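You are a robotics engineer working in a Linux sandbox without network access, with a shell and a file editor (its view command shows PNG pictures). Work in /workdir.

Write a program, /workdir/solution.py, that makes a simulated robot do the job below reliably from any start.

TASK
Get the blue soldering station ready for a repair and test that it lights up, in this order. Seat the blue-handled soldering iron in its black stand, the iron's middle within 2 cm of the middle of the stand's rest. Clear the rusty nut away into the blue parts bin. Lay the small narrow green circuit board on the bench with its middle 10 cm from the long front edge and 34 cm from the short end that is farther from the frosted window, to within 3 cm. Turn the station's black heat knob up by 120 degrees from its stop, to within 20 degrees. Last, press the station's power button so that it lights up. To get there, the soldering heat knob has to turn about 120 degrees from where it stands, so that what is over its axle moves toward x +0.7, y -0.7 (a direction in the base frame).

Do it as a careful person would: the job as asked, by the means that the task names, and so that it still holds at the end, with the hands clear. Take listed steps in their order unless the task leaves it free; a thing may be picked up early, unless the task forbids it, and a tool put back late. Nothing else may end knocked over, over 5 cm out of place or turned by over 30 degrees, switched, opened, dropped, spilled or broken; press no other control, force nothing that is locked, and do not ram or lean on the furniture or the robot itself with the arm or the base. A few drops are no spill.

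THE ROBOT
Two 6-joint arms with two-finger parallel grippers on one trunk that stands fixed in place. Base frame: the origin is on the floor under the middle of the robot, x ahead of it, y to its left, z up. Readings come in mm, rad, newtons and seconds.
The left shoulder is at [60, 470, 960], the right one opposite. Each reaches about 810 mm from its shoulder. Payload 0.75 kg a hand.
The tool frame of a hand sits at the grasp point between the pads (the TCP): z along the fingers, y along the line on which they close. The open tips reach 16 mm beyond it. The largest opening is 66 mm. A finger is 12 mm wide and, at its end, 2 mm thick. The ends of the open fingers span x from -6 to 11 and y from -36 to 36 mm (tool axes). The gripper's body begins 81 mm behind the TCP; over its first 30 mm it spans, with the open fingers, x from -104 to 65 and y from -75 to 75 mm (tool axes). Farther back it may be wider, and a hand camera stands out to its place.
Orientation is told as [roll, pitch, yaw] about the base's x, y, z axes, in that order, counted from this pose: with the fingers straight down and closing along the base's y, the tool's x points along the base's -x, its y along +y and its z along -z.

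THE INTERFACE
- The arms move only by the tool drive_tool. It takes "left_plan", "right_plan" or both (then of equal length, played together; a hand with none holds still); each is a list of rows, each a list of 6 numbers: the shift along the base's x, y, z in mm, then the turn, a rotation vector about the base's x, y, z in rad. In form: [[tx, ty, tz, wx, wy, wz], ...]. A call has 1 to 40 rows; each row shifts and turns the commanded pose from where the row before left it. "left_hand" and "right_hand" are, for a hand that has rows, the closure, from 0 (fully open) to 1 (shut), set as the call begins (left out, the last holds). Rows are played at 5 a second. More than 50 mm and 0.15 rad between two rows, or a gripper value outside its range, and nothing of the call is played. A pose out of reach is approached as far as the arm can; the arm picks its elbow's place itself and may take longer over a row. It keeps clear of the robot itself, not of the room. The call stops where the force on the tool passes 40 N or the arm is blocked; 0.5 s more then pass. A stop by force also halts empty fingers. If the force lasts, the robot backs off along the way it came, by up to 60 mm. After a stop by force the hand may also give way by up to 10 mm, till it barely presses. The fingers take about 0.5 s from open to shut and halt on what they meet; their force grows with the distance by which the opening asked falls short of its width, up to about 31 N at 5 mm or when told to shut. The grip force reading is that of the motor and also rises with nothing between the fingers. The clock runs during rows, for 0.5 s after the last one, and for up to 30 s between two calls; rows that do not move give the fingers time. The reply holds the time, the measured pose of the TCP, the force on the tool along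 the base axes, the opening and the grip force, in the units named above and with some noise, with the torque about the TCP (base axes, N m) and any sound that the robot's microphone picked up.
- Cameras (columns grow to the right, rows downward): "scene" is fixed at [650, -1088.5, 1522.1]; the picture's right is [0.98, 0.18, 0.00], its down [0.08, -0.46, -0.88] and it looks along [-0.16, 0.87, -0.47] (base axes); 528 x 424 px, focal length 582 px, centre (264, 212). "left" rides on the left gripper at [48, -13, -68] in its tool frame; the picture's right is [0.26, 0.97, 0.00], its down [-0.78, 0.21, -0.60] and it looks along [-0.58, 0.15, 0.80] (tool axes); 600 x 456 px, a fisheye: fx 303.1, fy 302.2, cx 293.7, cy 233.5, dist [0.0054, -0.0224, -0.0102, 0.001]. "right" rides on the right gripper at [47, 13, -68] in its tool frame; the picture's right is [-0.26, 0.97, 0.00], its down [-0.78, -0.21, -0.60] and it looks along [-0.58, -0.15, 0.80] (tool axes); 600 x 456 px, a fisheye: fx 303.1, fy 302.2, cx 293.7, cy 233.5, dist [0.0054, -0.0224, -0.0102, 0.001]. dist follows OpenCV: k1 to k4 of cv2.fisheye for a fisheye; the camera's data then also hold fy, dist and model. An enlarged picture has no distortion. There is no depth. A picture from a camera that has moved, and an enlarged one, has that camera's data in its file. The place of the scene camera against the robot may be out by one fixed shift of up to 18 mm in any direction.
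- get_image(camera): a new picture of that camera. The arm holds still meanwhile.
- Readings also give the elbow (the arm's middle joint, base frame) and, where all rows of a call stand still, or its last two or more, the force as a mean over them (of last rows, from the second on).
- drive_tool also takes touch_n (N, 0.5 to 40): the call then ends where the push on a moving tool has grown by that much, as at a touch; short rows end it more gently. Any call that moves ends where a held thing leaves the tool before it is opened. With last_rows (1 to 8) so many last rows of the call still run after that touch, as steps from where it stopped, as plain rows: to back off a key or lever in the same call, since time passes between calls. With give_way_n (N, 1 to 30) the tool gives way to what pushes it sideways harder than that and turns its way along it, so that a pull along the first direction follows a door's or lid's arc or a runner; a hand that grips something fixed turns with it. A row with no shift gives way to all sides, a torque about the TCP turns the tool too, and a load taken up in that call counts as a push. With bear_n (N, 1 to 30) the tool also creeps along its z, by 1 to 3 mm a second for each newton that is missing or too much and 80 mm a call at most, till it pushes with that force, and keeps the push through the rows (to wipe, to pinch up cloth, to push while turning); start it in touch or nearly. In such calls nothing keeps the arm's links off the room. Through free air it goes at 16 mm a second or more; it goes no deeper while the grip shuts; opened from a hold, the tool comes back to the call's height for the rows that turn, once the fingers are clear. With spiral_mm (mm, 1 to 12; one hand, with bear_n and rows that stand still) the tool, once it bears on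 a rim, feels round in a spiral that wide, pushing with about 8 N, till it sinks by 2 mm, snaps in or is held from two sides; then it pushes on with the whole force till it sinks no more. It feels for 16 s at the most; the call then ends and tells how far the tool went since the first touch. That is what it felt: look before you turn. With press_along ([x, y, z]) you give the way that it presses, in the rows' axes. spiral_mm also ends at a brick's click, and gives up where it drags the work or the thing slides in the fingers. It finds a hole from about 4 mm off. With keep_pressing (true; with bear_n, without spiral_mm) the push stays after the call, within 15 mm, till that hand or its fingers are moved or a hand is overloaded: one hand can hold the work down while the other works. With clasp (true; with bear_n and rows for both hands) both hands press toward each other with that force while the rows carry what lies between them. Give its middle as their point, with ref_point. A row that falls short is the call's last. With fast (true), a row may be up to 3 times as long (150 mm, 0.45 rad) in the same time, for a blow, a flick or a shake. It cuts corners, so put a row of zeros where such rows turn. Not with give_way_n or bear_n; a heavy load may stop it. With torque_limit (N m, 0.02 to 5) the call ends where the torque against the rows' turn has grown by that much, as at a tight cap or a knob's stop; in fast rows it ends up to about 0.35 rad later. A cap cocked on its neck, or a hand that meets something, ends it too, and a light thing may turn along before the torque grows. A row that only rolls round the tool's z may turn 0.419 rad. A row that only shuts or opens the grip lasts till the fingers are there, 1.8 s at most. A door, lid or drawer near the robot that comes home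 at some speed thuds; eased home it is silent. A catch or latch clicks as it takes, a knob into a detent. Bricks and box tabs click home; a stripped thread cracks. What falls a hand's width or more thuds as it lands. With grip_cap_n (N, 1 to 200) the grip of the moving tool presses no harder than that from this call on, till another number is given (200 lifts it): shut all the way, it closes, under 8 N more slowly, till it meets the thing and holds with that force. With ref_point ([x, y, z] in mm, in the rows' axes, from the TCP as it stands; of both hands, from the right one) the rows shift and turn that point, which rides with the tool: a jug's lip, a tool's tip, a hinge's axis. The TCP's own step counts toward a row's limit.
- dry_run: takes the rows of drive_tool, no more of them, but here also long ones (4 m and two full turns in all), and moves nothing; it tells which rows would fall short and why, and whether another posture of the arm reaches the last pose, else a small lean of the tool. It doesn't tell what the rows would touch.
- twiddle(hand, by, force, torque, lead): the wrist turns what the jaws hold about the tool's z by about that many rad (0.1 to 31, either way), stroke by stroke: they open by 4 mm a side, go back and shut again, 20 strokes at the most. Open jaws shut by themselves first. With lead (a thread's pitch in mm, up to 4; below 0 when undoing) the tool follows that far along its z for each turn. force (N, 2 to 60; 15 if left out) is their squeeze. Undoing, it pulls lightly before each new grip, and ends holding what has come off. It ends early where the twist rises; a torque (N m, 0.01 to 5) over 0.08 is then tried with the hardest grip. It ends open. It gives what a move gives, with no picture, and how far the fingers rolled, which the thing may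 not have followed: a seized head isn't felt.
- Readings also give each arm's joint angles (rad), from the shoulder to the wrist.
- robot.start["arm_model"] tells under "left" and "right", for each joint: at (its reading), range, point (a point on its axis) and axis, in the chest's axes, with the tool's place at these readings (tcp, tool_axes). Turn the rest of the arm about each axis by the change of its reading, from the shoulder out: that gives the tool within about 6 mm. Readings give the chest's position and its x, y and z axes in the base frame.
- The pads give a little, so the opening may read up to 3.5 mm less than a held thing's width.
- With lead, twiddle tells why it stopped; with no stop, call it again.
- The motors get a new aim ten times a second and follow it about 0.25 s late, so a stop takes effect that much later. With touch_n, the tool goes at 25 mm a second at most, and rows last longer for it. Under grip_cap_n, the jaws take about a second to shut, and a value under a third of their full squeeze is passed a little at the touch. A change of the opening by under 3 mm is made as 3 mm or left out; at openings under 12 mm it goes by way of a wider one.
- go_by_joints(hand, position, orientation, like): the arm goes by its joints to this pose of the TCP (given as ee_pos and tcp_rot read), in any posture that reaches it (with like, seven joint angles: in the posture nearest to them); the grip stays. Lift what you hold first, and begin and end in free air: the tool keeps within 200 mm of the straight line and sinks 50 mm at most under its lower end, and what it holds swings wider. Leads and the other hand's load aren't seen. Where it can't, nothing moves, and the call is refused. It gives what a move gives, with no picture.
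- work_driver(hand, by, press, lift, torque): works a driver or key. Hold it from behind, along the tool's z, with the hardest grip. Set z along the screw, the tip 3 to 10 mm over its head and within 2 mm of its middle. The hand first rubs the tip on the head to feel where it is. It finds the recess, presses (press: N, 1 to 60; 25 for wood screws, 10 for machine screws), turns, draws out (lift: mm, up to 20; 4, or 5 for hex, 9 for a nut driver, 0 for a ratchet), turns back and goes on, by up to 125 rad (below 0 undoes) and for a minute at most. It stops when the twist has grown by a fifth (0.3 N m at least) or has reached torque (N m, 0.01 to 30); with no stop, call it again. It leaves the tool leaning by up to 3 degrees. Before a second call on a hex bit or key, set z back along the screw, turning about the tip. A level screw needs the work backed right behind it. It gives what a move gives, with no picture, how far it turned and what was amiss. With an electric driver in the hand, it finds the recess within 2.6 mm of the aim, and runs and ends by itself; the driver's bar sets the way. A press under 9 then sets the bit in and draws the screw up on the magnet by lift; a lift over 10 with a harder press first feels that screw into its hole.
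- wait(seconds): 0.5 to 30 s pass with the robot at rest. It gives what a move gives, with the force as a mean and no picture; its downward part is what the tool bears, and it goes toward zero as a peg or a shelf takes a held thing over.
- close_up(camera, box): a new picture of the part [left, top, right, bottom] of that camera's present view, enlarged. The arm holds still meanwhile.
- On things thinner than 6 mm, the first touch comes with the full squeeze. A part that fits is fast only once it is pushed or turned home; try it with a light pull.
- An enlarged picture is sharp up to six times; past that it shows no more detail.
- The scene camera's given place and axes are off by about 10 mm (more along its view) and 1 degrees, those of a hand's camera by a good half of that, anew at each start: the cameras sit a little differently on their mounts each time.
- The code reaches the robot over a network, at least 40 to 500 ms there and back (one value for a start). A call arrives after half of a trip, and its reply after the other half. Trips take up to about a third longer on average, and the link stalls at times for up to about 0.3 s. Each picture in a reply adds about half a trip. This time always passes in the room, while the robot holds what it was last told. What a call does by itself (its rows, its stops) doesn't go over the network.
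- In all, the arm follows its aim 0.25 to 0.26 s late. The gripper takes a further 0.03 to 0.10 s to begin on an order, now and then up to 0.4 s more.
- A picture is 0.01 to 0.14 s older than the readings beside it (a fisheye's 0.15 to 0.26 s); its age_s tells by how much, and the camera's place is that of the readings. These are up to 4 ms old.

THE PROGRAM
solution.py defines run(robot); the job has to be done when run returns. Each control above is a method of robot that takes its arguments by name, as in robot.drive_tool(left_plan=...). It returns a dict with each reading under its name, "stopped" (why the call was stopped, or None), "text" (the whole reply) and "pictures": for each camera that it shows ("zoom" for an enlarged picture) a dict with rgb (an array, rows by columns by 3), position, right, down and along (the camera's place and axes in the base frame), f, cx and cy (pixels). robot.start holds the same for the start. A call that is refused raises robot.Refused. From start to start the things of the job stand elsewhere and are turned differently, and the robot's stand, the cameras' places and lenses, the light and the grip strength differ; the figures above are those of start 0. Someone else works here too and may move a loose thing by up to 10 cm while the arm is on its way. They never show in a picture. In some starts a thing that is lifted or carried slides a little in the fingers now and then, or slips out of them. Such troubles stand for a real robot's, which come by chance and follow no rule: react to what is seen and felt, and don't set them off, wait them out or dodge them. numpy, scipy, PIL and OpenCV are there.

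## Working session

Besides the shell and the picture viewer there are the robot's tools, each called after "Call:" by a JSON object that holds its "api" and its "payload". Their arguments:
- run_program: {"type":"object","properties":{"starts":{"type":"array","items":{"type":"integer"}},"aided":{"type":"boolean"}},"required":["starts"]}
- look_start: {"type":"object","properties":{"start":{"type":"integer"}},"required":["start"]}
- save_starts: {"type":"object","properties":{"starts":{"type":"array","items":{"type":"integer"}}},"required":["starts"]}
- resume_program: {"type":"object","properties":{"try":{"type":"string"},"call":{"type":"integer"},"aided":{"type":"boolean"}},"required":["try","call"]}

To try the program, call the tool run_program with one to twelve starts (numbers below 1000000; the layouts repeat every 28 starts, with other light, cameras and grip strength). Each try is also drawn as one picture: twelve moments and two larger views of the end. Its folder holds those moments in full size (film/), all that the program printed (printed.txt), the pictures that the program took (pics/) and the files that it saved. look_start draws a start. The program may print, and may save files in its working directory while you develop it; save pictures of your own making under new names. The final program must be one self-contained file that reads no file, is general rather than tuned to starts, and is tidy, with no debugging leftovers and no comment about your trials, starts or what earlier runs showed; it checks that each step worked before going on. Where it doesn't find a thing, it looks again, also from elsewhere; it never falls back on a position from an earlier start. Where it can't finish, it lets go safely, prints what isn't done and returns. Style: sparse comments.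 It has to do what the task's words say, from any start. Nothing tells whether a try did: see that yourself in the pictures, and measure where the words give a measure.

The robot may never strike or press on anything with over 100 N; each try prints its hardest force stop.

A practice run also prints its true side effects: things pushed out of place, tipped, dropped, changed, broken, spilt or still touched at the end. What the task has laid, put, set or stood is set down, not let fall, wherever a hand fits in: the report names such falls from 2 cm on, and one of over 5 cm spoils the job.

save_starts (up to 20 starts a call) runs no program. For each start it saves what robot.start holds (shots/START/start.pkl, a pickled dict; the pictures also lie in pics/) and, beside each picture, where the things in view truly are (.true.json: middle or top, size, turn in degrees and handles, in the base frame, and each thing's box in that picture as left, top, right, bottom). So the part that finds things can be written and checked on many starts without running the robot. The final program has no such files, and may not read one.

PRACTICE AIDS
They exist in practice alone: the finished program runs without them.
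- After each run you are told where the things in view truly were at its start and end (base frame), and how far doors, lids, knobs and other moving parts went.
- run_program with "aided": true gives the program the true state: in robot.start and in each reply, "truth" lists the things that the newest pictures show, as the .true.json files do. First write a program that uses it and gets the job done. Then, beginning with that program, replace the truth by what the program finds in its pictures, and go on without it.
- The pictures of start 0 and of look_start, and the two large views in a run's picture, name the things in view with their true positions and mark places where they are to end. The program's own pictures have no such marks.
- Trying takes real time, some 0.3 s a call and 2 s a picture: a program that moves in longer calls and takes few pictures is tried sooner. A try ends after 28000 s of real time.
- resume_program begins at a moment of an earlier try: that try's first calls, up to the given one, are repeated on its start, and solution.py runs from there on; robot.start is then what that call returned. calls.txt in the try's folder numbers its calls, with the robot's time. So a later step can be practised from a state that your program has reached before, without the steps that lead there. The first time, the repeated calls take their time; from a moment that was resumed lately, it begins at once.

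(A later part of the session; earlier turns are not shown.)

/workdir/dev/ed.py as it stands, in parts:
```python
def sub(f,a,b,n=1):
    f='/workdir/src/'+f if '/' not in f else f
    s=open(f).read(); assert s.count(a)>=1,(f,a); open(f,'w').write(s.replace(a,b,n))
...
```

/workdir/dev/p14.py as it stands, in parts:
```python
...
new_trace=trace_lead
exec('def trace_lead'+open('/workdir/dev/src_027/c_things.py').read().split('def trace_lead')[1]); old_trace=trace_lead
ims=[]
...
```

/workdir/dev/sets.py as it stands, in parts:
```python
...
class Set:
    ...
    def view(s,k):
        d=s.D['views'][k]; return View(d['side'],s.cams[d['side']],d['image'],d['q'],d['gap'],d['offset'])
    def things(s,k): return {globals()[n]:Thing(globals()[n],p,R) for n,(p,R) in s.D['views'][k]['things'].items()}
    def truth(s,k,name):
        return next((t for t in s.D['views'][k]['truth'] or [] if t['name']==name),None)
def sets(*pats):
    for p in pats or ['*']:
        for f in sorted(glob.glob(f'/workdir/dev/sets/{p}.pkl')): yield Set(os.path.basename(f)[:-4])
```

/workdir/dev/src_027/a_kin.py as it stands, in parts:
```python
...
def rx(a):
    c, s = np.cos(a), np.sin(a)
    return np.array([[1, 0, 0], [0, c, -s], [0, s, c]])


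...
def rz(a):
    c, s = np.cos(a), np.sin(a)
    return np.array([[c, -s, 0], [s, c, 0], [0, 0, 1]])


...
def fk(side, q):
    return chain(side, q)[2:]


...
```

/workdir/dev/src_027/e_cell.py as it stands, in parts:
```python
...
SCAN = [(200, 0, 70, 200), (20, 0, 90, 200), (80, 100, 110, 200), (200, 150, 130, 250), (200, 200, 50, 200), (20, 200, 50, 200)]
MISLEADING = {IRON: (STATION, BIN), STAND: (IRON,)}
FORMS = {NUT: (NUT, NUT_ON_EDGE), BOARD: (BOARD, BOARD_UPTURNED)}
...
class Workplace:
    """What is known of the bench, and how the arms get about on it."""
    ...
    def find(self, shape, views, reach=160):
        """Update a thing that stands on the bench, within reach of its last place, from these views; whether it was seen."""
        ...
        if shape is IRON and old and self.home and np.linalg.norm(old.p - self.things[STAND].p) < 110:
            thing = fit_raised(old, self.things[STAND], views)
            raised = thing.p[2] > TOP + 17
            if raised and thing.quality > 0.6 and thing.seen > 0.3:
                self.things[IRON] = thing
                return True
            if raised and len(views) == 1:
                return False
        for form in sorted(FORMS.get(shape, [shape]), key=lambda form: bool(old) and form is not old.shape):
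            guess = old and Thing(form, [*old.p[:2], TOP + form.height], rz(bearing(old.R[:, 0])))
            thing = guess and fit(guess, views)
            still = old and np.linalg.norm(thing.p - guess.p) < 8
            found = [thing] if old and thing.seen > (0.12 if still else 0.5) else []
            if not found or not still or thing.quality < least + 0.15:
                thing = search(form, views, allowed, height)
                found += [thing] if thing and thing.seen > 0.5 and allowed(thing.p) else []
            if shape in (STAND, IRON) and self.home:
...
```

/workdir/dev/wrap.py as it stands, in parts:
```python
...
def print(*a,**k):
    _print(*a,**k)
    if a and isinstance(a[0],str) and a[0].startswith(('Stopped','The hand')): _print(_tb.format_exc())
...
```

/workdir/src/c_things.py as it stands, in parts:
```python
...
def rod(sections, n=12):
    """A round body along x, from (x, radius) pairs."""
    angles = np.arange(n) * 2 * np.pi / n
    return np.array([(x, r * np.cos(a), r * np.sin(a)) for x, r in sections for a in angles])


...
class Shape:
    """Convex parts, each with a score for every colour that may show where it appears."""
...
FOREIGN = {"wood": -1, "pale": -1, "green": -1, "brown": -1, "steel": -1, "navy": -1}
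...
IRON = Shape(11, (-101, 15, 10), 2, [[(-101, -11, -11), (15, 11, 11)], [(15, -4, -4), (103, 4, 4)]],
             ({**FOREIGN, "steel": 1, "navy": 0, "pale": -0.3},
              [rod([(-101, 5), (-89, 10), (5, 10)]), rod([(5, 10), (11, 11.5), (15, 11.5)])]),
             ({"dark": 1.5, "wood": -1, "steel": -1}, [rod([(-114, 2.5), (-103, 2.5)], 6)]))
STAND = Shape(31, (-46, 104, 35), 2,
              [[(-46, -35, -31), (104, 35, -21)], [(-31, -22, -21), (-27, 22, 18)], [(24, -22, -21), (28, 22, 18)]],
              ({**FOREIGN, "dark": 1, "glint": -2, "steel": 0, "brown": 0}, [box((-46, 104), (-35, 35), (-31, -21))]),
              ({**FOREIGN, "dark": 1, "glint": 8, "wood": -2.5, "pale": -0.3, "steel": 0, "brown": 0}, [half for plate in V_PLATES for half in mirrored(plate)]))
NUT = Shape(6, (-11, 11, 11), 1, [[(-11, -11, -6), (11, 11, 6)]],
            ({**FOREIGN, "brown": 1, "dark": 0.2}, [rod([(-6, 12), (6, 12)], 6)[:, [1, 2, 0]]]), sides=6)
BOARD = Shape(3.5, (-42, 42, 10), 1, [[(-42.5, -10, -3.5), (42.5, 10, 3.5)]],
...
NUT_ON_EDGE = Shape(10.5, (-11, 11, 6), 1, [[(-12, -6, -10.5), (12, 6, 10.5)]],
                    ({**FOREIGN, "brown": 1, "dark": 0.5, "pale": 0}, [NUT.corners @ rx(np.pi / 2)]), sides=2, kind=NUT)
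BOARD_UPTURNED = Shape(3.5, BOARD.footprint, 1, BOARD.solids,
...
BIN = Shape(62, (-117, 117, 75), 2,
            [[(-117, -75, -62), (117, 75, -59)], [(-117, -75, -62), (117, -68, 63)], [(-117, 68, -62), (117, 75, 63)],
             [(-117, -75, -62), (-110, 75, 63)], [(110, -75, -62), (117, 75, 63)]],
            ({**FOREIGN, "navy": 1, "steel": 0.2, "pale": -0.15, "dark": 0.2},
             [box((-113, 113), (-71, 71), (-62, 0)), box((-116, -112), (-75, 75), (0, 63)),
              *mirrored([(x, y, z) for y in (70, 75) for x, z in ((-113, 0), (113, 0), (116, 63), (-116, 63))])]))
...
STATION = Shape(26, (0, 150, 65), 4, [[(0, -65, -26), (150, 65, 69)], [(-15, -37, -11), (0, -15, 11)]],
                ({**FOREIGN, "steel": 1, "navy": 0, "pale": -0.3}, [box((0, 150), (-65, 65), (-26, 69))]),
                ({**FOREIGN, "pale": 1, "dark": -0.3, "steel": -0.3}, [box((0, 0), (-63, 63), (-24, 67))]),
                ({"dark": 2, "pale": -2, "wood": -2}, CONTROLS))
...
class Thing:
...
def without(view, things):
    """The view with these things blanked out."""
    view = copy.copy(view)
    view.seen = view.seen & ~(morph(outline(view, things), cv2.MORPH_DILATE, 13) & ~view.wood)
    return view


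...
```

```bash
cd /workdir && sed -n 1,330p src/f_job.py
```

```text
# ---------------------------------------------------------------- the job

# How the iron sits: its middle from the rest's, and its dip. The handle lies in the rear V, and the shaft in the
# front one or, where the lead weighs it down, the tail on the stand's foot.
LEVEL, LEANING = ((3, 0, 5), np.radians(6)), ((-6, 0, 14.5), np.radians(-19))
WIDTHS = {IRON: (13, 25), STAND: (0.3, 9), NUT: (8, 29), BOARD: (8, 23)}
BOARD_PLACE = (340, 100)
# Within this distance of the seated iron's tail, the lead is likely to come down on a thing.
EXPOSED = {NUT: 50, BOARD: 150}
KNOB, BUTTON = np.array([-16.4, -26, 0]), np.array([-4.8, 34, 0])
# The pointer's angle from straight up, clockwise, when the knob is at its stop.
STOP, HEAT = np.radians(-120), np.radians(120)


def lean(R):
    return (np.degrees(np.arccos(min(1, -R[2, 2]))) / 15) ** 2


def winds(arm, first, second):
    """Whether the wrist would take the long way round from one pose to the other, and so wind up the iron's lead."""
    return abs(nearest(arm.side, *first)[5] - nearest(arm.side, *second)[5]) > 3.6


def grip_ways(point, R, gaps, reach, floor):
    """Ways to straddle a point: with the tips past it by a depth in reach, and by floor or more over the bench."""
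    for extra, gap in gaps:
        drop = max(-(R[2] @ [x, y, 0]) for x in (-5, 5) for y in (-gap / 2 - 1, gap / 2 + 1))
        depth = min(reach[1], (point[2] - TOP - floor - drop) / -R[2, 2])
        if depth >= reach[0]:
            yield Way(extra + lean(R) + (reach[1] - depth) / 2, point - R @ [4.5, 0, 16 - depth], R, gap, -45 * R[:, 2])


class Job(Workplace):
    def __init__(self, robot):
        super().__init__(robot)
        self.nose, self.seat, self.seated, self.laid = None, LEVEL, None, False

    def poised(self, arm, way):
        """Whether the arm is near the start of the way, and can reach its end."""
        shift, angle = span(arm.pose, way.at(1))
        return shift < 14 and angle < 0.2 and all(arm.solve(*way.at(share)) is not None for share in (0, 0.5, 1))

    def pick(self, arm, shape, plan, dearest=np.inf):
        """Take a thing by a way that is cheap enough, looking at it afresh from just above; whether it is held."""
        if shape not in self.things:
            self.hunt(arm, shape)
        for _ in range(8):
            planned = self.things[shape]
            way = plan(planned)
            if way is None or way.cost > dearest:
                return False
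            if abs(arm.gap - way.gap) > 3:
                arm.set_gap(way.gap)
            self.approach(arm, way)
            if not self.find(shape, [self.look(arm)]):
                self.hunt(arm, shape)
                if np.linalg.norm(self.things[shape].p - planned.p) > 10:
                    continue
                self.approach(arm, way)
                self.look(arm)
            thing = self.things[shape]
            way.follow(planned, thing)
            if thing.shape is not planned.shape or not self.poised(arm, way):
                continue
            self.straight(arm, way.at(0.4), within=2.5)
            self.straight(arm, way.at(0), step=5, within=4, tries=2)
            arm.set_gap(0)
            p, R = arm.pose
            if WIDTHS[shape][0] < arm.gap < WIDTHS[shape][1]:
                arm.load = Thing(thing.shape, (thing.p - p) @ R + [0, (p - way.p) @ R[:, 1], 0], R.T @ thing.R)
                return True
            self.withdraw(arm, way.gap)
            self.hunt(arm, shape)
        return False

    def let_go(self, arm, gap):
        if arm.load is not None:
            self.things[arm.load.shape.kind], arm.load = arm.load.held_by(*arm.pose), None
        arm.set_gap(gap)

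    def draw_back(self, arm):
        p, R = arm.pose
        self.straight(arm, (p - 45 * R[:, 2], R))

    def withdraw(self, arm, gap):
        self.let_go(arm, gap)
        self.draw_back(arm)

    def overhang(self, thing):
        """The drawback of coming near the bench's edges."""
        inside = ((thing.world([thing.shape.middle, *thing.shape.corners]) - self.corner) @ self.axes)[:, :2]
        return 20 * max(0, 12 + thing.shape.footprint[2] - inside[0].min()) + max(0, -inside.min()) / 8

    def slide(self, arm, drawback, lengths, yaws=(0,)):
        """Slide the gripped thing over the bench to the place with the least drawback, and let go of it."""
        (p, R), ways = arm.pose, []
        start = arm.load.held_by(p, R)
        for angle, length, yaw in itertools.product(degrees(0, 340, 20), lengths, yaws):
            moved = Thing(start.shape, start.p + rz(angle) @ [length, 0, 0], rz(yaw) @ start.R)
            end = moved.p + rz(yaw) @ (p - start.p)
            cost = drawback(moved) + self.overhang(moved) + length / 10 + 10 * abs(yaw)
            ways.append(Way(cost, end, rz(yaw) @ R, 30, 0.7 * (p - end), (0, 0, -0.7 * yaw)))
        if way := self.best_way(arm, ways):
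            self.straight(arm, way.at(0), step=6, within=4, tries=2)
        self.withdraw(arm, arm.gap + 18)

    def lower(self, arm, way):
        """Go down the way till the load rests."""
        self.straight(arm, way.at(0.45), within=2.5)
        self.straight(arm, way.at(-0.035), step=4, within=3, tries=2)

    def set_down(self, arm, drawback=lambda thing: 0):
        """Put the load, if it is still there, on the free spot nearby that has the least drawback."""
        if self.lost(arm):
            return self.let_go(arm, OPEN)
        (p, R), shape, ways = arm.pose, arm.load.shape, []
        start = arm.load.held_by(p, R)
        for along, deep, yaw in itertools.product(range(35, 420, 25), range(35, 260, 25), (0, -0.5, 0.5)):
            moved = Thing(shape, self.spot(along, deep, shape.height), rz(yaw) @ start.R)
            cost = drawback(moved) + self.overhang(moved) + np.linalg.norm(moved.p - start.p) / 25 + 4 * abs(yaw)
            ways.append(Way(cost, moved.p + rz(yaw) @ (p - start.p), rz(yaw) @ R, 36, 30 * UP))
        ways = [way for way in ways if not winds(arm, (p, R), way.at(0))]
        way = self.best_way(arm, ways) or Way(0, p + (TOP + shape.height - start.p[2]) * UP, R, 36, 30 * UP)
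        self.approach(arm, way)
        if not self.lost(arm):
            self.locate(arm, arm.view(arm.snap()))
            self.lower(arm, way)
        self.withdraw(arm, way.gap)

    def stays(self, shape, view):
        """Whether a thing shows just where it is known to be."""
        thing = fit(self.things[shape], [view])
        return thing.quality > 0.85 and thing.seen > 0.1 and np.linalg.norm(thing.p - self.things[shape].p) < 13

    def carry(self, arm, target, plan):
        """Bring the load over its place, or else be rid of it. Where the hand hides the target, it looks from beside it."""
        with contextlib.suppress(Trouble):
            for _ in range(8):
                load, way = arm.load, plan(arm.load)
                if way is None:
                    break
                self.approach(arm, way)
                if self.lost(arm):
                    break
                view = self.look(arm)
                way.allow_for(load, arm.load)
                if target is STAND or target and not self.stays(target, view):
                    planned = self.things[target]
                    self.hunt(arm, target)
                    target = target if np.linalg.norm(self.things[target].p - planned.p) > 30 else None
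                elif self.poised(arm, way):
                    return way
        self.set_down(arm)
        return None

    def lying(self, stand):
        """The stand's axes, turned to the way that the iron is to point."""
        return stand.R @ rz(np.pi * (stand.R[:, 0] @ self.nose < 0))

    def cramp(self, stand):
        """By how much a seated iron and the start of its lead lack room beside the bin and before the station."""
        X = stand.p + np.outer(np.linspace(-105, 115, 23), self.lying(stand)[:, 0])
        room = [distance_to(self.things[STATION], X, [((-20, -65, -26), (150, 65, 69))])]
        room += [distance_to(self.things[BIN], X, [BIN.bounds])] if BIN in self.things else []
        return max(0, 45 - np.min(room))

    def strayed(self, stand):
        return max(np.linalg.norm(stand.world(X) - self.home.world(X)) for X in (0 * UP, STAND.middle))

    def stand_way(self, stand):
        ways = []
        for plate, flip, pitch, roll in itertools.product((-29, 26), (-1, 1), degrees(-40, 40, 8), degrees(-30, 30, 6)):
            R = stand.R @ ry(roll) @ rz(flip * np.pi / 2) @ ry(pitch) @ DOWN
            for way in grip_ways(stand.world([plate, 0, -5]), R, ((0, 26),), (6, 10), 11):
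                way.cost += 12 * abs(roll) + (plate < 0)
                ways.append(way)
        return self.best_way(self.right, ways, skip=(STAND,))

    def seat_way(self, load):
        """How to lower an iron that lies so in the hand onto the rest; if it comes in askew, it swings between the pads."""
        arm, stand, ways = self.right, self.things[STAND], []
        lying, (middle, dip), in_hand = self.lying(stand), self.seat, load is arm.load
        for roll, miss in itertools.product(degrees(-60, 60, 10), degrees(-24, 24, 8) if in_hand else [0]):
            R = lying @ ry(dip + miss) @ rx(roll) @ load.R.T
            way = Way(lean(R) + 200 * miss**2, stand.p + lying @ middle - R @ load.p, R, 36, 45 * UP)
            if -R[2, 2] > 0.7 and not (in_hand and winds(arm, arm.pose, way.at(0))):
                ways.append(way)
        held, arm.load = arm.load, load
        way = self.best_way(arm, ways, rests_on=(STAND,))
        arm.load = held
        return way

    def iron_way(self, iron):
        ways, seats = [], [np.inf]
        for flip, pitch, along in itertools.product((0, np.pi), degrees(-36, 36, 12), (-10, -3, -17)):
            rel = ry(pitch) @ rz(flip) @ DOWN
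            seat = self.seat_way(Thing(IRON, [4.5, 0, 7] - along * rel[0], rel.T))
            for roll in degrees(-40, 40, 5) if seat else ():
                for way in grip_ways(iron.world([along, 0, 0]), iron.R @ rx(roll) @ rel, ((0, 50), (1, 42), (2.5, 35)), (4, 10), -1):
                    way.cost += seat.cost + abs(along + 10) / 10 + 60 * winds(self.right, way.at(0), seat.at(0))
                    ways.append(way)
            seats += [seat.cost] if seat else []
        for way in ways:
            way.cost -= min(seats)
        return self.best_way(self.right, ways, skip=(IRON,))

    def drag_way(self, iron):
        """Any grip of the handle, even a shallow one with a finger on the bench."""
        ways = []
        for flip, pitch, roll, along in itertools.product((0, np.pi), degrees(-36, 36, 12), degrees(-48, 48, 4), (-10, -35, -60, -80)):
            R = iron.R @ rx(roll) @ ry(pitch) @ rz(flip) @ DOWN
            for way in grip_ways(iron.world([along, 0, 0]), R, ((0, 36), (2, 30)), (4, 10), -5):
                way.cost += 10 * abs(roll) + abs(along + 35) / 15
                ways.append(way)
        return self.best_way(self.right, ways, skip=(IRON,))

    def awkward(self, arm, thing):
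        """The drawback of a place that is far from the arm's shoulder, near other things or near the board's place."""
        room = [distance_to(other, thing.p) for shape, other in self.things.items() if shape is not thing.shape.kind]
        room.append(np.linalg.norm(thing.p - self.spot(*BOARD_PLACE)) - 40)
        return max(0, np.hypot(*(thing.p - SHOULDER[arm.side])[:2]) - 610) / 2.5 + max(0, 60 - min(room)) / 2

    def from_tail(self, thing, reach=150):
        """How far a thing lies from under the seated iron's tail and the start of its lead."""
        stand = self.things[STAND]
        X = stand.p + np.outer(np.linspace(-reach, -40, 12), self.lying(stand)[:, 0])
        return distance_to(thing, X * [1, 1, 0] + thing.p[2] * UP).min()

    def snared(self, arm):
        """Whether lifting the gripped thing would take the lead along."""
        thing = arm.load.held_by(*arm.pose)
        caught = arm.gap > 24 and self.near_lead(thing) < 10 if thing.shape.kind is NUT else self.near_lead(thing) < -1.5
        return caught or self.snare(*arm.pose, arm.gap + 10) > 0.5

    def stow(self, arm):
        """Put the gripped nut or board where its taker gets at it freely; from under the lead it is drawn out along the bench."""
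        taker = self.left if arm.load.shape.kind is NUT else self.right

        def drawback(thing):
            cost = self.awkward(taker, thing) + max(0, 30 - self.near_lead(thing)) + max(0, 60 - self.from_tail(thing))
            if self.seated is None:
                cost += max(0, EXPOSED[thing.shape.kind] + 20 - self.from_tail(thing)) / 4
            if self.seated is None and taker is self.right:
                # The slack of the lead will go toward the bench's near end.
                cost += max(0, 260 - (thing.p - self.corner) @ self.axes[:, 0]) / 8
            return cost

        def strain_on_lead(thing):
            end, port = p + thing.p - start.p, self.things[STATION].p
            return self.shove(p, end) + caught * max(0, np.linalg.norm(end - port) - np.linalg.norm(p - port))

        if self.snared(arm):
            (p, R), start = arm.pose, arm.load.held_by(*arm.pose)
            caught = self.snare(p, R, arm.gap + 10)
            self.slide(arm, lambda thing: (drawback(thing) + strain_on_lead(thing)) / 2, (30, 45) if caught > 0.5 else (30, 45, 65))
        else:
            self.draw_back(arm)
            self.set_down(arm, drawback)
        self.review()

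    def nut_taker(self, favour):
        """The arm that gets at the nut best, with that much favour for the left one, and its plan."""
        left, right = (getattr(self.nut_way(arm, self.things[NUT]), "cost", np.inf) for arm in (self.left, self.right))
        arm = self.left if left - favour < right else self.right
        return arm, functools.partial(self.nut_way, arm)

    def move_aside(self, shape, dearest=np.inf):
        arm, plan = self.nut_taker(0) if shape is NUT else (self.right, self.board_way)
        if self.pick(arm, shape, plan, dearest):
            self.stow(arm)

    def look_round(self, arm, point, swings):
        self.views = []
        for swing in swings:
            facing = self.heading((90 if arm is self.right else 0) + swing)
            self.travel(arm, self.vantage(arm, point + rz(facing) @ [0, -2 * swing, 0], facing))
            self.look(arm)
        return self.views

    def iron_offset(self):
        """How far the iron's middle is from that of the rest."""
        self.scan()
        self.make_sure(STAND, IRON)
        return np.linalg.norm(self.things[IRON].p - self.things[STAND].p)

    def board_offset(self):
        self.make_sure(BOARD)
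        return np.linalg.norm((self.things[BOARD].p - self.spot(*BOARD_PLACE))[:2])

    def review(self):
        """Look over the bench, and put the iron and the board back if they have left their places."""
        limit = np.inf if self.seated is None else max(19.3, self.seated + 3)
        if self.iron_offset() > limit and self.iron_offset() > limit:
            self.seat_iron()
        if self.laid and self.board_offset() > 27:
            self.lay_board()

    def make_room(self):
        arm = self.right
        self.scan(keep=True)
        self.make_sure(*self.loose)
        # Pointing away from the station and the way it lies, the iron bends its lead least.
        self.nose = self.axes @ [1, -0.8, 0]
        self.nose = self.lying(self.things[STAND])[:, 0]
        self.home = self.things[STAND]
        if np.linalg.norm(self.home.p - 120 * self.nose - self.things[STATION].world([-10, 0, 0])) < 65:
            # Its lead would hang over the controls.
            self.nose = -self.nose
        if self.cramp(self.home) > 27 and self.pick(arm, STAND, self.stand_way):
            self.slide(arm, lambda stand: self.cramp(stand) + 10 * max(0, self.strayed(stand) - 34), (16, 25, 33), degrees(-18, 18, 6))
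            self.review()
        for shape in (BOARD, NUT):
            thing = self.things[shape]
            hemmed_in = max(0, 60 - distance_to(self.things[BIN], thing.p))
            if self.from_tail(thing, 115) < 12:
                self.move_aside(shape)
            elif self.from_tail(thing) < EXPOSED[shape] + hemmed_in and (shape is NUT or self.near_lead(thing) > 5):
                self.move_aside(shape, 22)

    def seat_iron(self):
        arm, tipped = self.right, 0
        for attempt in range(11):
            self.seat = LEANING if tipped in (2, 4, 6) else LEVEL
            may_drag = attempt < 2 and np.linalg.norm(self.things[IRON].p - self.things[STAND].p) > 100
            if not self.pick(arm, IRON, self.iron_way, 40 if may_drag else np.inf):
                if not self.pick(arm, IRON, self.drag_way):
                    break
                self.slide(arm, lambda iron: self.awkward(arm, iron), (40, 70, 100))
```

```bash
cd /workdir && sed -n 330,630p src/f_job.py; cat dev/ed.py
```

```text
                self.slide(arm, lambda iron: self.awkward(arm, iron), (40, 70, 100))
                self.iron_offset()
                continue
            snared, self.lead = self.snare(*arm.pose, arm.gap + 10) > 0.5, None
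            if tipped % 2 and not snared:
                self.free_lead()
            if way := self.carry(arm, STAND, self.seat_way):
                self.lower(arm, way)
                if self.seat is LEVEL:
                    # With its flange against the front V, the iron's weight is well ahead of the rear one.
                    push = (11 if self.strayed(self.things[STAND]) < 38 else 6) * self.lying(self.things[STAND])[:, 0]
                    self.straight(arm, (way.at(-0.035)[0] + push, way.R), step=2)
                self.withdraw(arm, way.gap)
            offset = self.iron_offset()
            if offset < (17 if self.things[IRON].p[2] - self.things[STAND].p[2] < 11 or tipped > 1 else 15) + 0.4 * tipped:
                self.seated = offset
                return
            tipped += offset < 40
        raise Trouble("the iron does not stay in its stand")

    def free_lead(self):
        """Hold the iron high, so that its lead comes off whatever it has caught on."""
        with contextlib.suppress(Trouble):
            self.travel(self.right, self.vantage(self.right, self.spot(220, 110), bearing(-self.right.pose[1][:, 0]), 220))

    def uncover_board(self):
        """This may stir the lead and with it the iron, so it comes before the nut goes into the bin."""
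        for _ in range(3):
            if self.near_lead(self.things[BOARD]) < 0:
                self.move_aside(BOARD)

    def nut_way(self, arm, nut):
        """The hand is located by the bench's grain, so its camera had best look inward."""
        ways, flats, inward = [], np.arange(nut.shape.sides) * 2 * np.pi / nut.shape.sides, unit(self.spot(300, 150) - nut.p)
        for flat, skew, pitch, roll in itertools.product(flats, degrees(-15, 15, 15), degrees(-40, 40, 8), degrees(-16, 16, 8)):
            R = nut.R @ rz(flat + skew) @ rx(roll) @ ry(pitch) @ DOWN
            for way in grip_ways(nut.p, R, ((0, 46), (1, 39), (2.5, 33)), (2, 8), -2):
                way.cost += abs(skew) * 6 + abs(roll) * 8 + 1 + R[:, 0] @ inward
                ways.append(way)
        return self.best_way(arm, ways, skip=(NUT,))

    def bin_way(self, load):
        """The hand just fits into the bin with its rail along it, if it leans outward and swings in on the way down."""
        arm, bin_, ways = self.left, self.things[BIN], []
        across = bin_.R[:, 1] * np.sign(bin_.R[:, 1] @ (bin_.p - SHOULDER[arm.side]))
        along = np.cross(UP, across)
        lowest = np.concatenate([load.world(load.shape.corners), box((0, 9.5), (-17, 17), (16, 16))])
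        for tilt, roll, (drop, dear) in itertools.product(degrees(0, 42, 6), degrees(-10, 10, 10), ((0, 0), (11, 4), (20, 45))):
            R = rz(bearing(across)) @ rx(roll) @ hand_rot(0, tilt)
            high = TOP + 4 + drop - (lowest @ R[2]).min()
            for out, aside, (swing, drift) in itertools.product(np.arange(-4, 51, 9), (-20, 0, 20), ((0, 0), (0.12, 0), (0.24, 0), (0.24, 15))):
                p = bin_.p + out * across + aside * along - R @ load.p
                cost = lean(R) / 2 + abs(aside) / 40 + swing + dear
                ways.append(Way(cost, np.array([*p[:2], high]), R, 32, (150 - drop) * UP + drift * across, -swing * along))
        return self.best_way(arm, ways, floor=BIN)

    def shows_nut(self, view):
        """Whether a small dark lump that is not blue lies on the bin's floor."""
        X = self.things[BIN].world(np.dstack(np.meshgrid(np.arange(-112, 113), np.arange(-72, 73), [-53])))
        seen, blueness = view.sample(view.seen, X), view.sample(view.blue - view.red, X)
        if seen.sum() < 1500 or np.median(blueness[seen]) < 0.5:
            return False
        lumps = morph(seen & (blueness < 0.55 * np.median(blueness[seen])), cv2.MORPH_OPEN, 9)
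        _, label, sizes, _ = cv2.connectedComponentsWithStats(lumps.astype(np.uint8))
        return any(area > 120 and max(width, height) < 60 and np.median(view.sample(view.light, X[label == k])) < -0.7
                   for k, (_, _, width, height, area) in enumerate(sizes))

    def drop_nut(self, arm):
        """Release the held nut on the bin's floor; whether it is then seen there."""
        way, binned = self.carry(arm, BIN, self.bin_way), False
        if way:
            for share in (0.75, 0.45, 0.15):
                self.straight(arm, way.at(share), step=10, within=3)
            self.straight(arm, way.at(0), step=5, within=3, tries=2)
            self.let_go(arm, way.gap)
            for share in (0.15, 0.45, 0.75, 1):
                self.straight(arm, way.at(share), step=10, within=4)
                binned = binned or self.shows_nut(arm.view(arm.snap()))
        for swing in (60, -60):
            if not binned:
                arm.set_gap(OPEN)
                self.travel(arm, self.vantage(arm, self.things[BIN].p + 30 * self.axes[:, 0], self.heading(swing), 210))
                binned = self.shows_nut(self.look(arm))
        return binned

    def bin_nut(self):
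        baffled = None
        for attempt in range(8):
            arm, plan = self.nut_taker({None: 22 + 5 * attempt, self.left: -100, self.right: 100}[baffled])
            baffled = None if self.pick(arm, NUT, plan) else arm
            if baffled:
                continue
            if arm is self.right or attempt < 4 and self.snared(arm):
                self.stow(arm)
                continue
            self.draw_back(arm)
            seen = self.drop_nut(arm)
            if not seen:
                self.review()
            if seen or distance_to(self.things[BIN], self.things[NUT].p, [BIN.bounds]) < 0:
                self.loose.remove(NUT)
                del self.things[NUT]
                return
        raise Trouble("the nut does not get into the bin")

    def board_way(self, board):
        arm, ways = self.right, []
        for flip, pitch in itertools.product((0, np.pi), degrees(-42, 42, 7)):
            rel = rz(flip) @ ry(pitch) @ DOWN
            lays = [arm.solve(self.spot(*BOARD_PLACE, 10), rz(yaw) @ rel) for yaw in degrees(0, 330, 30)]
            lay = min([strain(q) for q in lays if q is not None], default=60)
            for along, roll in itertools.product((0, -12, 12, -24, 24), degrees(-12, 12, 6)):
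                for way in grip_ways(board.world([along, 0, 2.5]), board.R @ rx(roll) @ rel, ((0, 44), (1, 37), (2.5, 31)), (3, 8), -2):
                    way.cost += lay + abs(along) / 10 + abs(roll) * 20
                    ways.append(way)
        return self.best_way(arm, ways, skip=(BOARD,))

    def lay_way(self, load):
        arm, ways = self.right, []
        for yaw, du, dv in itertools.product(degrees(0, 345, 15), (0, -12, 12), (0, -12, 12)):
            R = rz(yaw) @ load.R.T
            p = self.spot(BOARD_PLACE[0] + du, BOARD_PLACE[1] + dv, BOARD.height)
            cost = np.hypot(du, dv) / 2 + np.linalg.norm(rotvec(R @ arm.pose[1].T)) + max(0, 20 - self.near_lead(Thing(BOARD, p, rz(yaw))))
            ways.append(Way(cost, p - R @ load.p, R, 34, 30 * UP))
        return self.best_way(arm, ways)

    def lay_board(self):
        arm, self.laid = self.right, False
        for attempt in range(7):
            if not self.pick(arm, BOARD, self.board_way):
                break
            if attempt < 3 and self.snared(arm):
                self.stow(arm)
                continue
            self.draw_back(arm)
            if way := self.carry(arm, None, self.lay_way):
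                self.lower(arm, way)
                self.withdraw(arm, way.gap)
            self.review()
            if self.board_offset() < 21:
                self.laid = True
                return
        raise Trouble("the circuit board does not get to its place")

    def panel_pose(self, point, rise, side, roll=0.0):
        """The hand with the middle of its tips at a point of the station, coming from above by rise."""
        station = self.things[STATION]
        R = station.R @ rx(roll) @ rz(side) @ hand_rot(0, np.pi / 2 - rise)
        return station.world(point) - R @ [4.5, 0, 16], R

    def knob_pose(self, rise, roll):
        return self.panel_pose([-3.5 - 5 * np.sin(rise), KNOB[1], 0] + rx(roll) @ [0, 0, -1.5], rise, 0, roll)

    def stroke_way(self, wanted):
        """The rise and the first and last roll of the longest free stroke, up to the wanted turn."""
        arm, best, rolls = self.right, None, degrees(-60, 60, 2.5)
        for rise in degrees(21, 60, 3):
            poses = [self.knob_pose(rise, roll) for roll in rolls]
            path = [arm.solve(*pose) for pose in poses]
            cost = np.full(len(rolls), np.inf)
            for k, q in enumerate(path):
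                if q is not None and arm.solve(poses[k][0] - 45 * poses[k][1][:, 2], poses[k][1]) is not None:
                    cost[k] = strain(q) + self.crowding(arm, [q], 34, skip=(STATION,))
            for a, b in itertools.combinations(range(len(rolls)), 2):
                swept = min(rolls[b] - rolls[a], abs(wanted))
                total = cost[a:b + 1].max() + 3 * abs(wanted) / swept
                if total < (best[0] if best else 60):
                    best = total, rise, *(rolls[a], rolls[a] + swept)[::int(np.sign(wanted))]
        if best is None:
            raise Trouble("the knob cannot be reached")
        way = Way(best[0], *self.knob_pose(*best[1:3]), 34, None)
        way.back, way.stroke = -45 * way.R[:, 2], best[1:]
        return way

    def face_panel(self, arm, way):
        """Go to the start of the way and measure the panel from there. Returns the view, or None if the panel does not fit it."""
        self.approach(arm, way)
        view, station = self.look(arm), self.things[STATION]
        moves = [[*axis, 0, 0, 0] for axis in station.R.T] + [[0, 0, 0, 0, 0, 0.01]]
        panel = fit(Thing(PANEL, station.p, station.R), [view], moves, 4.0)
        if panel.quality > 0.5 and abs(panel.p[2] - TOP - PANEL.height) < 6:
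            self.things[STATION] = Thing(STATION, panel.p, panel.R)
            return view
        self.find(STATION, self.look_round(arm, station.world([-70, 0, 0]), (-20, 10)))
        return None

    def pointer(self, view):
        """The angle of the knob's white line from straight up, clockwise; None if it does not show."""
        angles, radii = degrees(-180, 179, 1), np.arange(3, 9, 0.75)
        rays = np.stack([0 * angles, -np.sin(angles), np.cos(angles)], -1)
        px = view.pixel(self.things[STATION].world(KNOB + radii[:, None, None] * rays)).astype(np.float32)
        line = cv2.remap(view.light, px, None, cv2.INTER_LINEAR).mean(0)
        line = np.convolve(np.tile(line - np.median(line), 3), np.ones(21) / 21, "same")[len(angles):-len(angles)]
        return angles[line.argmax()] if line.max() > 0.4 else None

    def glimpse_way(self, rise, side):
        p, R = self.panel_pose(KNOB, rise, side)
        return self.best_way(self.right, [Way(back / 20, p - back * R[:, 2], R, 34, -5 * R[:, 2]) for back in (30, 50, 70)])

    def read_knob(self, arm, way):
        """The pointer's angle, seen from the start of the way or, where the lead hangs before it, from elsewhere."""
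        others = itertools.starmap(self.glimpse_way, ((0.5, 0), (1.1, 0), (0.7, 0.35), (0.7, -0.35)))
        for way in itertools.chain([way], (other for other in others if other and other.cost < 25)):
            view = self.face_panel(arm, way)
            if view and (angle := self.pointer(view)) is not None:
                return angle
        return None

    def turn_knob(self):
        arm, wanted = self.right, HEAT
        arm.set_gap(34)
        for _ in range(14):
            angle = self.read_knob(arm, self.stroke_way(wanted))
            wanted = wanted if angle is None else STOP + HEAT - angle
            if abs(wanted) < np.radians(8):
                return
            way = self.stroke_way(wanted)
            if not self.poised(arm, way):
                if not self.face_panel(arm, way):
                    continue
                way = self.stroke_way(wanted)
            rise, first, last = way.stroke
            self.straight(arm, way.at(0.5), within=2.5)
            self.straight(arm, way.at(0), step=5, within=2.5, tries=2)
            arm.set_gap(0)
            if 14 < arm.gap < 25:
                rolls = np.linspace(first, last, 2 + int(abs(last - first) / 0.05))[1:]
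                arm.follow([nearest(arm.side, *self.knob_pose(rise, roll)) for roll in rolls])
                wanted -= 0.8 * (last - first)
            self.withdraw(arm, 34)
        raise Trouble("the heat knob does not get to its mark")

    def press_way(self):
        arm, ways = self.right, []
        for rise, side, roll in itertools.product(degrees(24, 48, 3), degrees(-20, 20, 10), degrees(-30, 30, 15)):
            p, R = self.panel_pose(BUTTON + [-5 * np.sin(rise), 0, 0] + rx(roll) @ [0, 0, -4], rise, side, roll)
            pushed = arm.solve(p + 10 * self.things[STATION].R[:, 0], R)
            if pushed is not None:
                ways.append(Way(4 * rise + 6 * abs(side) + abs(roll) + 2 * strain(pushed), p, R, 0, -45 * R[:, 2]))
        way = self.best_way(arm, ways, skip=(STATION,))
        if way is None:
            raise Trouble("the power button cannot be reached")
        return way

    def lit(self, view):
        """Whether red digits glow in the display."""
        X = self.things[STATION].world(box([0], *(np.linspace(low + 3, high - 3, 40) for low, high in DISPLAY)))
        glowing = view.sample((view.red > 0.1) & (view.light > -1) & view.seen, X)
        return glowing.sum() > 0.1 * view.sample(view.seen, X).sum() + 10

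    def switch_on(self):
        arm = self.right
        for _ in range(8):
            arm.set_gap(50)
            view = self.face_panel(arm, self.press_way())
            if view is None:
                continue
            if self.lit(view):
                return
            way, inward = self.press_way(), self.things[STATION].R[:, 0]
            arm.set_gap(0)
            self.straight(arm, (way.p - 10 * inward, way.R), within=2)
            clicks = arm.clicks
            # The station slides easily, so the push creeps on only till the button clicks.
            for push in np.arange(-5, 6, 1.5):
                self.straight(arm, (way.p + push * inward, way.R), step=2, within=3.5 if push < -2 else np.inf, tries=2)
                if arm.clicks > clicks:
                    break
            self.straight(arm, (way.p - 15 * inward, way.R))
        raise Trouble("the station does not light up")

    def clear_off(self):
        """Set down whatever the hand still holds, and take the hand away."""
        if self.working.load is not None:
            with contextlib.suppress(Trouble):
                self.set_down(self.working)
        if self.corner is not None:
            self.park(self.working)


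def run(robot):
    job = Job(robot)
    steps = [("iron in its stand", [job.survey, job.wake_left, job.make_room, job.seat_iron, job.uncover_board]),
             ("nut in the bin", [job.bin_nut, job.review]),
             ("circuit board in its place", [job.lay_board]),
             ("heat knob turned up", [job.turn_knob, job.review]),
             ("station switched on", [job.switch_on, job.review])]
    try:
        while steps:
            for action in steps[0][1]:
                action()
            steps.pop(0)
    except Exception as trouble:
        print(f"Stopped: {trouble}. Not done: {', '.join(name for name, _ in steps)}.")
    try:
        job.clear_off()
    except Exception as trouble:
        print(f"The hand is not clear: {trouble}.")
def sub(f,a,b,n=1):
    f='/workdir/src/'+f if '/' not in f else f
    s=open(f).read(); assert s.count(a)>=1,(f,a); open(f,'w').write(s.replace(a,b,n))
def between(f,a,b,new):
    f='/workdir/src/'+f if '/' not in f else f
    s=open(f).read(); i=s.index(a); j=s.index(b,i+1) if b else len(s); open(f,'w').write(s[:i]+new+s[j:])
```

```bash
cd /workdir && cp -r src dev/src_028 && python3 - <<'E'
import sys; sys.path.insert(0,'dev')
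from ed import *
sub('c_things.py','''NUT = Shape(6, (-11, 11, 11), 1, [[(-11, -11, -6), (11, 11, 6)]],
            ({**FOREIGN, "brown": 1, "dark": 0.2}, [rod([(-6, 12), (6, 12)], 6)[:, [1, 2, 0]]]), sides=6)''',
'''NUT = Shape(6, (-11, 11, 11), 1, [[(-11, -11, -6), (11, 11, 6)]],
            ({**FOREIGN, "brown": 1, "dark": 0.3, "pale": 0.3}, [rod([(-6, 12), (6, 12)], 6)[:, [1, 2, 0]]]), sides=6)''')
sub('c_things.py','''({**FOREIGN, "brown": 1, "dark": 0.5, "pale": 0}, [NUT.corners @ rx(np.pi / 2)])''','''(NUT.scores[0], [NUT.corners @ rx(np.pi / 2)])''')
sub('e_cell.py','MISLEADING = {IRON: (STATION, BIN), STAND: (IRON,)}','MISLEADING = {IRON: (STATION, BIN), STAND: (IRON,), NUT: (STAND,)}')
sub('e_cell.py','for form in sorted(FORMS.get(shape, [shape]), key=lambda form: bool(old) and form is not old.shape):','for form in FORMS.get(shape, [shape]):')
E
cat dev/p17.py; cat dev/p16.py; ls dev/sets | wc -l; ls dev/sets | head -5; cat dev/sets.py
```

```text
exec(open('/workdir/dev/sets.py').read())
VAR={'old':{**FOREIGN,"brown":1,"dark":0.2},'a':{**FOREIGN,"brown":1,"dark":0.3,"pale":0.3},'b':{**FOREIGN,"brown":1,"dark":0.3,"pale":0.1}}
rows=[]
for S in sets(*sys.argv[2:]):
    kn=None
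    for kk in S.keys: kn=kn or S.truth(kk,'soldering heat knob')
    if not kn: continue
    c0=np.array(kn['centre'])-306*np.array([.7071,-.7071,0])-272*np.array([.7071,.7071,0]); c0[2]=900
    n=0
    for k in S.keys:
        t=S.truth(k,'rusty nut')
        if not t or t['centre'][2]>906.5 or k<12: continue
        d=S.D['views'][k]; p=S.corner+S.axes@((np.array(t['centre'])-c0)@rz(-np.pi/4))
        dist=np.linalg.norm(fk(d['side'],d['q']+d['offset'])[0]-p)
        if dist>80 and (k%12>1 or dist>300): continue
        v=S.view(k); row=[dist]
        for name,sc in VAR.items():
            NUT.scores=[sc]
            f=max((fit(Thing(NUT,[*p[:2],TOP+6],rz(y)),[v],None,4.0) for y in (0,0.5)),key=lambda t:t.score)
            row+=[f.quality,*(f.p-p)[:2]]
        if f.seen>0.9: rows.append(row)
np.save(f'/tmp/{sys.argv[1]}.npy',rows)
exec(open('/workdir/dev/sets.py').read())
import truth as TR
cases={'018_start24':[67,70,72,76,79,82,91,93,95,97],'021_start16':[118,120,122],'022_start3':[156,158],'024_start37':[95,97],'026_start72':[164,166,168],'028_start130':[96,99,104,111,113,159],'021_start5':[105,107,119],'023_start9':[253,267,277]}
ims=[]
for run,ks in cases.items():
    S=Set(run)
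    for k in ks:
        if k not in S.keys: continue
        v=S.view(k); t=S.truth(k,'rusty nut'); kn=None
        for kk in S.keys:
            kn=kn or S.truth(kk,'soldering heat knob')
        if not t: continue
        c0=np.array(kn['centre'])-306*np.array([.7071,-.7071,0])-272*np.array([.7071,.7071,0]); c0[2]=900
        p=S.corner+S.axes@((np.array(t['centre'])-c0)@rz(-np.pi/4))
        out=f'{run} {k} z {t["centre"][2]} d {np.linalg.norm(v.p-p):.0f}'
        for form in (NUT,NUT_ON_EDGE):
            f=max((fit(Thing(form,[*p[:2],TOP+form.height],rz(y)),[v],None,4.0) for y in (0,0.8,1.6,2.4)),key=lambda t:t.score)
            out+=f' | q {f.quality:.2f} s {f.score:.0f} seen {f.seen:.2f} off {np.linalg.norm((f.p-p)[:2]):.0f}'
        x,y=v.pixel(p).astype(int)
        im=cv2.copyMakeBorder(v.image[...,::-1],60,60,60,60,cv2.BORDER_CONSTANT)[max(0,y):y+120,max(0,x):x+120]
        if im.shape[:2]==(120,120): ims.append(cv2.putText(cv2.resize(im,(200,200)),f'{run[:3]}_{run[9:]} {k}',(2,14),0,0.5,(0,0,255),1))
        print(out)
mont.mont(ims,8,'/workdir/dev/a.png',1.0)
71
013_start11.pkl
013_start26.pkl
013_start4.pkl
014_start0.pkl
014_start11.pkl
import sys,glob,pickle,os,copy; sys.path.insert(0,'/workdir/dev')
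import numpy as np,cv2,mont
exec(''.join(open(f).read() for f in sorted(glob.glob('/workdir/src/*.py'))))
exec('def overlay'+open('/workdir/dev/prep.py').read().split('def overlay')[1])
np.set_printoptions(precision=1,suppress=True,linewidth=200)
class Set:
    def __init__(s,run):
        s.run=run; s.D=pickle.load(open(f'/workdir/dev/sets/{run}.pkl','rb')); s.corner,s.axes=s.D['corner'],s.D['axes']; s.cams={}
        for side,d in s.D['cams'].items():
            c=Camera.__new__(Camera); vars(c).update(d); s.cams[side]=c
        s.keys=sorted(s.D['views'])
    def view(s,k):
        d=s.D['views'][k]; return View(d['side'],s.cams[d['side']],d['image'],d['q'],d['gap'],d['offset'])
    def things(s,k): return {globals()[n]:Thing(globals()[n],p,R) for n,(p,R) in s.D['views'][k]['things'].items()}
    def truth(s,k,name):
        return next((t for t in s.D['views'][k]['truth'] or [] if t['name']==name),None)
def sets(*pats):
    for p in pats or ['*']:
        for f in sorted(glob.glob(f'/workdir/dev/sets/{p}.pkl')): yield Set(os.path.basename(f)[:-4])
```

```bash
cd /workdir && cat > dev/p18.py <<'E'
exec(open('/workdir/dev/sets.py').read())
# false nut finds: views where the nut is out of the picture
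rows=[]
for S in sets(*sys.argv[1:]):
    kn=None
    for kk in S.keys: kn=kn or S.truth(kk,'soldering heat knob')
    if not kn: continue
    c0=np.array(kn['centre'])-306*np.array([.7071,-.7071,0])-272*np.array([.7071,.7071,0]); c0[2]=900
    W=Workplace.__new__(Workplace); W.corner,W.axes,W.home=S.corner,S.axes,None
    ks=[k for k in S.keys if k>12 and STAND in S.things(k) and BIN in S.things(k)]
    n=0; out=[]
    for k in ks[::5]:
        t=S.truth(k,'rusty nut')
        p=None if not t else S.corner+S.axes@((np.array(t['centre'])-c0)@rz(-np.pi/4))
        v=S.view(k); W.things={a:b for a,b in S.things(k).items() if a is not NUT}
        if p is not None:
            v=without(v,[Thing(NUT,p+[dx,dy,0],np.eye(3)) for dx in(-12,12) for dy in (-12,12)])
        n+=1
        if W.find(NUT,[v]):
            f=W.things[NUT]
            out.append(f'{k}:{"E" if f.shape is not NUT else "F"} q{f.quality:.2f} at {((f.p-S.corner)@S.axes)[:2]} true {None if p is None else ((p-S.corner)@S.axes)[:2]}')
    print(S.run,n,out,flush=True)
E
timeout 550 python3 dev/p18.py '028*' '027*' '026*' 2>&1 | tail -30; ls dev/sets | tr '\n' ' '
```

```text
028_start130 19 []
027_start115 21 []
026_start62 16 []
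026_start68 11 []
026_start72 18 []
013_start11.pkl 013_start26.pkl 013_start4.pkl 014_start0.pkl 014_start11.pkl 014_start4.pkl 017_start0.pkl 017_start10.pkl 017_start11.pkl 017_start15.pkl 017_start17.pkl 017_start2.pkl 017_start20.pkl 017_start21.pkl 017_start27.pkl 017_start3.pkl 017_start8.pkl 018_start16.pkl 018_start24.pkl 018_start6.pkl 019_start1.pkl 019_start13.pkl 019_start23.pkl 019_start25.pkl 019_start26.pkl 019_start4.pkl 019_start5.pkl 019_start9.pkl 020_start11.pkl 020_start13.pkl 020_start16.pkl 020_start17.pkl 020_start18.pkl 020_start21.pkl 020_start23.pkl 020_start26.pkl 020_start4.pkl 020_start5.pkl 020_start6.pkl 020_start9.pkl 021_start11.pkl 021_start13.pkl 021_start16.pkl 021_start17.pkl 021_start18.pkl 021_start21.pkl 021_start23.pkl 021_start24.pkl 021_start4.pkl 021_start5.pkl 021_start6.pkl 021_start9.pkl 022_start12.pkl 022_start17.pkl 022_start3.pkl 023_start21.pkl 023_start22.pkl 023_start24.pkl 023_start5.pkl 023_start9.pkl 024_start33.pkl 024_start37.pkl 024_start61.pkl 024_start65.pkl 024_start9.pkl 025_start87.pkl 026_start62.pkl 026_start68.pkl 026_start72.pkl 027_start115.pkl 028_start130.pkl 
```

```bash
cd /workdir && cat > dev/p19.py <<'E'
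exec(open('/workdir/dev/sets.py').read())
rows=[]
for S in sets(*sys.argv[1:]):
    kn=None
    for kk in S.keys: kn=kn or S.truth(kk,'soldering heat knob')
    if not kn: continue
    c0=np.array(kn['centre'])-306*np.array([.7071,-.7071,0])-272*np.array([.7071,.7071,0]); c0[2]=900
    W=Workplace.__new__(Workplace); W.corner,W.axes,W.home=S.corner,S.axes,None
    out=[]
    for k in S.keys:
        t=S.truth(k,'rusty nut')
        if not t or k<12 or t['centre'][2]>912 or NUT not in S.things(k): continue
        d=S.D['views'][k]; p=S.corner+S.axes@((np.array(t['centre'])-c0)@rz(-np.pi/4))
        dist=np.linalg.norm(fk(d['side'],d['q']+d['offset'])[0]-p)
        if dist>75 or dist<30 or d['gap']<28: continue
        v=S.view(k); W.things=S.things(k)
        ok=W.find(NUT,[v]); f=W.things[NUT]
        out.append(f'{k}:{"E" if f.shape is not NUT else "F"}{t["centre"][2]-900:.0f} q{f.quality:.2f} s{f.seen:.1f} e{np.linalg.norm((f.p-p)[:2]):.0f}' if ok else f'{k}:MISS d{dist:.0f}')
    print(S.run,out,flush=True)
E
timeout 570 python3 dev/p19.py '02[2-8]*' '021*' 018_start24 2>&1 | tail -40
```

```text
022_start12 ['113:F6 q0.79 s1.0 e7', '128:MISS d38']
022_start17 ['137:F6 q0.72 s1.0 e6', '163:F6 q0.88 s1.0 e6', '188:F6 q0.55 s1.0 e6']
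022_start3 ['129:F6 q0.77 s1.0 e2', '156:F6 q0.42 s1.0 e2', '158:F6 q0.49 s1.0 e2', '172:MISS d40']
023_start21 ['184:F6 q0.66 s1.0 e1', '198:MISS d38']
023_start22 ['121:F6 q0.73 s1.0 e5', '146:F6 q0.69 s1.0 e5']
023_start24 ['93:F6 q0.76 s1.0 e4', '119:F6 q0.74 s1.0 e4', '132:MISS d39']
023_start5 ['69:F6 q0.66 s1.0 e3', '94:F6 q0.50 s1.0 e2', '117:F6 q0.51 s1.0 e3', '120:F6 q0.51 s1.0 e3', '123:F6 q0.48 s1.0 e3', '127:F6 q0.56 s1.0 e3', '131:F6 q0.49 s1.0 e3', '158:F6 q0.76 s1.0 e5', '182:F6 q0.72 s1.0 e3', '207:F6 q0.75 s1.0 e4', '232:F8 q0.77 s1.0 e4']
023_start9 ['116:F6 q0.50 s1.0 e6', '142:F6 q0.81 s1.0 e5', '167:F6 q0.53 s1.0 e5', '193:F6 q0.81 s1.0 e5', '217:F6 q0.80 s1.0 e5', '241:F6 q0.48 s1.0 e5', '267:F8 q0.80 s1.0 e5']
024_start33 ['113:F6 q0.67 s1.0 e3', '152:F6 q0.54 s1.0 e3']
024_start37 ['95:F6 q0.53 s1.0 e6', '97:F6 q0.61 s1.0 e5', '113:MISS d42']
024_start61 ['89:F6 q0.54 s1.0 e2', '128:F6 q0.72 s1.0 e1']
024_start65 ['62:F6 q0.62 s1.0 e5', '121:F6 q0.77 s1.0 e5', '137:MISS d40']
024_start9 ['62:F6 q0.71 s1.0 e4', '116:F6 q0.74 s1.0 e4', '131:MISS d46']
025_start87 ['98:F6 q0.77 s1.0 e4', '111:MISS d39']
026_start62 []
026_start68 ['69:F6 q0.77 s1.0 e5', '84:MISS d37']
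026_start72 ['63:F6 q0.72 s1.0 e4', '123:F6 q0.73 s1.0 e6', '164:E6 q0.48 s1.0 e7', '166:F6 q0.40 s1.0 e5', '193:F6 q0.68 s1.0 e5', '195:F6 q0.56 s1.0 e5', '212:MISS d41']
027_start115 ['132:F6 q0.73 s1.0 e3', '149:MISS d43']
028_start130 ['96:MISS d72', '99:MISS d58', '113:F6 q0.80 s1.0 e1', '116:F6 q0.55 s1.0 e1', '118:F6 q0.83 s1.0 e1', '121:F6 q0.80 s1.0 e1', '126:F6 q0.72 s1.0 e1', '130:F6 q0.81 s1.0 e0', '157:F6 q0.80 s1.0 e0', '159:F6 q0.81 s1.0 e0', '161:F6 q0.80 s1.0 e1', '163:F6 q0.80 s1.0 e1', '165:F6 q0.81 s1.0 e1', '167:F6 q0.83 s1.0 e1', '169:F6 q0.79 s1.0 e0', '171:F6 q0.81 s1.0 e1', '175:F6 q0.80 s1.0 e1', '177:F6 q0.72 s1.0 e1', '179:F6 q0.82 s1.0 e1', '181:F6 q0.72 s1.0 e0', '183:F6 q0.80 s1.0 e1', '185:F6 q0.72 s1.0 e1', '187:F6 q0.81 s1.0 e1', '189:F6 q0.74 s1.0 e1', '192:F6 q0.81 s1.0 e1', '194:F6 q0.79 s1.0 e1', '196:F6 q0.83 s1.0 e1', '198:F6 q0.76 s1.0 e1', '200:F6 q0.79 s1.0 e1', '202:F6 q0.81 s1.0 e1', '204:F6 q0.80 s1.0 e1', '206:F6 q0.80 s1.0 e1', '209:F6 q0.74 s1.0 e1', '211:F6 q0.82 s1.0 e1', '213:F6 q0.72 s1.0 e1', '215:F6 q0.81 s1.0 e1', '217:F6 q0.82 s1.0 e1', '219:F6 q0.79 s1.0 e1', '221:F6 q0.71 s1.0 e1', '223:F6 q0.82 s1.0 e1', '226:F6 q0.80 s1.0 e1', '228:F6 q0.81 s1.0 e1', '230:F6 q0.78 s1.0 e1', '232:F6 q0.81 s1.0 e1', '234:F6 q0.81 s1.0 e0', '236:F6 q0.76 s1.0 e1', '238:F6 q0.82 s1.0 e1', '240:F6 q0.81 s1.0 e1', '243:F6 q0.79 s1.0 e1', '245:F6 q0.71 s1.0 e0', '247:F6 q0.80 s1.0 e1', '249:F6 q0.80 s1.0 e0', '251:F6 q0.72 s1.0 e0', '253:F6 q0.81 s1.0 e1', '255:F6 q0.72 s1.0 e0', '257:F6 q0.81 s1.0 e1']
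021_start11 []
021_start13 ['97:F6 q0.80 s1.0 e5', '111:MISS d48']
021_start16 ['61:F6 q0.79 s1.0 e3', '118:F6 q0.40 s1.0 e4', '120:F6 q0.44 s1.0 e4', '122:F6 q0.38 s1.0 e4', '124:F6 q0.39 s1.0 e4', '126:E6 q0.41 s1.0 e6', '138:MISS d41']
021_start17 []
021_start18 ['96:F6 q0.43 s1.0 e3', '99:F6 q0.72 s1.0 e4', '128:F6 q0.74 s1.0 e3', '131:F6 q0.70 s1.0 e3', '144:MISS d35']
021_start21 ['188:F6 q0.73 s1.0 e2', '202:MISS d37']
021_start23 ['40:F6 q0.79 s0.9 e4', '98:F6 q0.82 s1.0 e5', '113:MISS d36']
021_start24 ['94:F6 q0.74 s1.0 e4', '120:F6 q0.75 s1.0 e4', '135:MISS d41']
021_start4 ['68:F6 q0.77 s1.0 e4', '83:MISS d45']
021_start5 ['68:F6 q0.51 s1.0 e4', '94:F6 q0.55 s1.0 e4', '119:F8 q0.85 s1.0 e3', '144:F6 q0.78 s1.0 e4', '159:MISS d38']
021_start6 ['93:F6 q0.53 s1.0 e6', '105:MISS d35']
021_start9 ['96:F6 q0.51 s1.0 e6', '121:F6 q0.78 s1.0 e5', '146:F9 q0.68 s1.0 e6', '173:F8 q0.86 s1.0 e7', '186:MISS d38']
018_start24 ['59:F6 q0.76 s1.0 e4', '76:E10 q0.70 s1.0 e3', '82:E10 q0.71 s1.0 e3']
```

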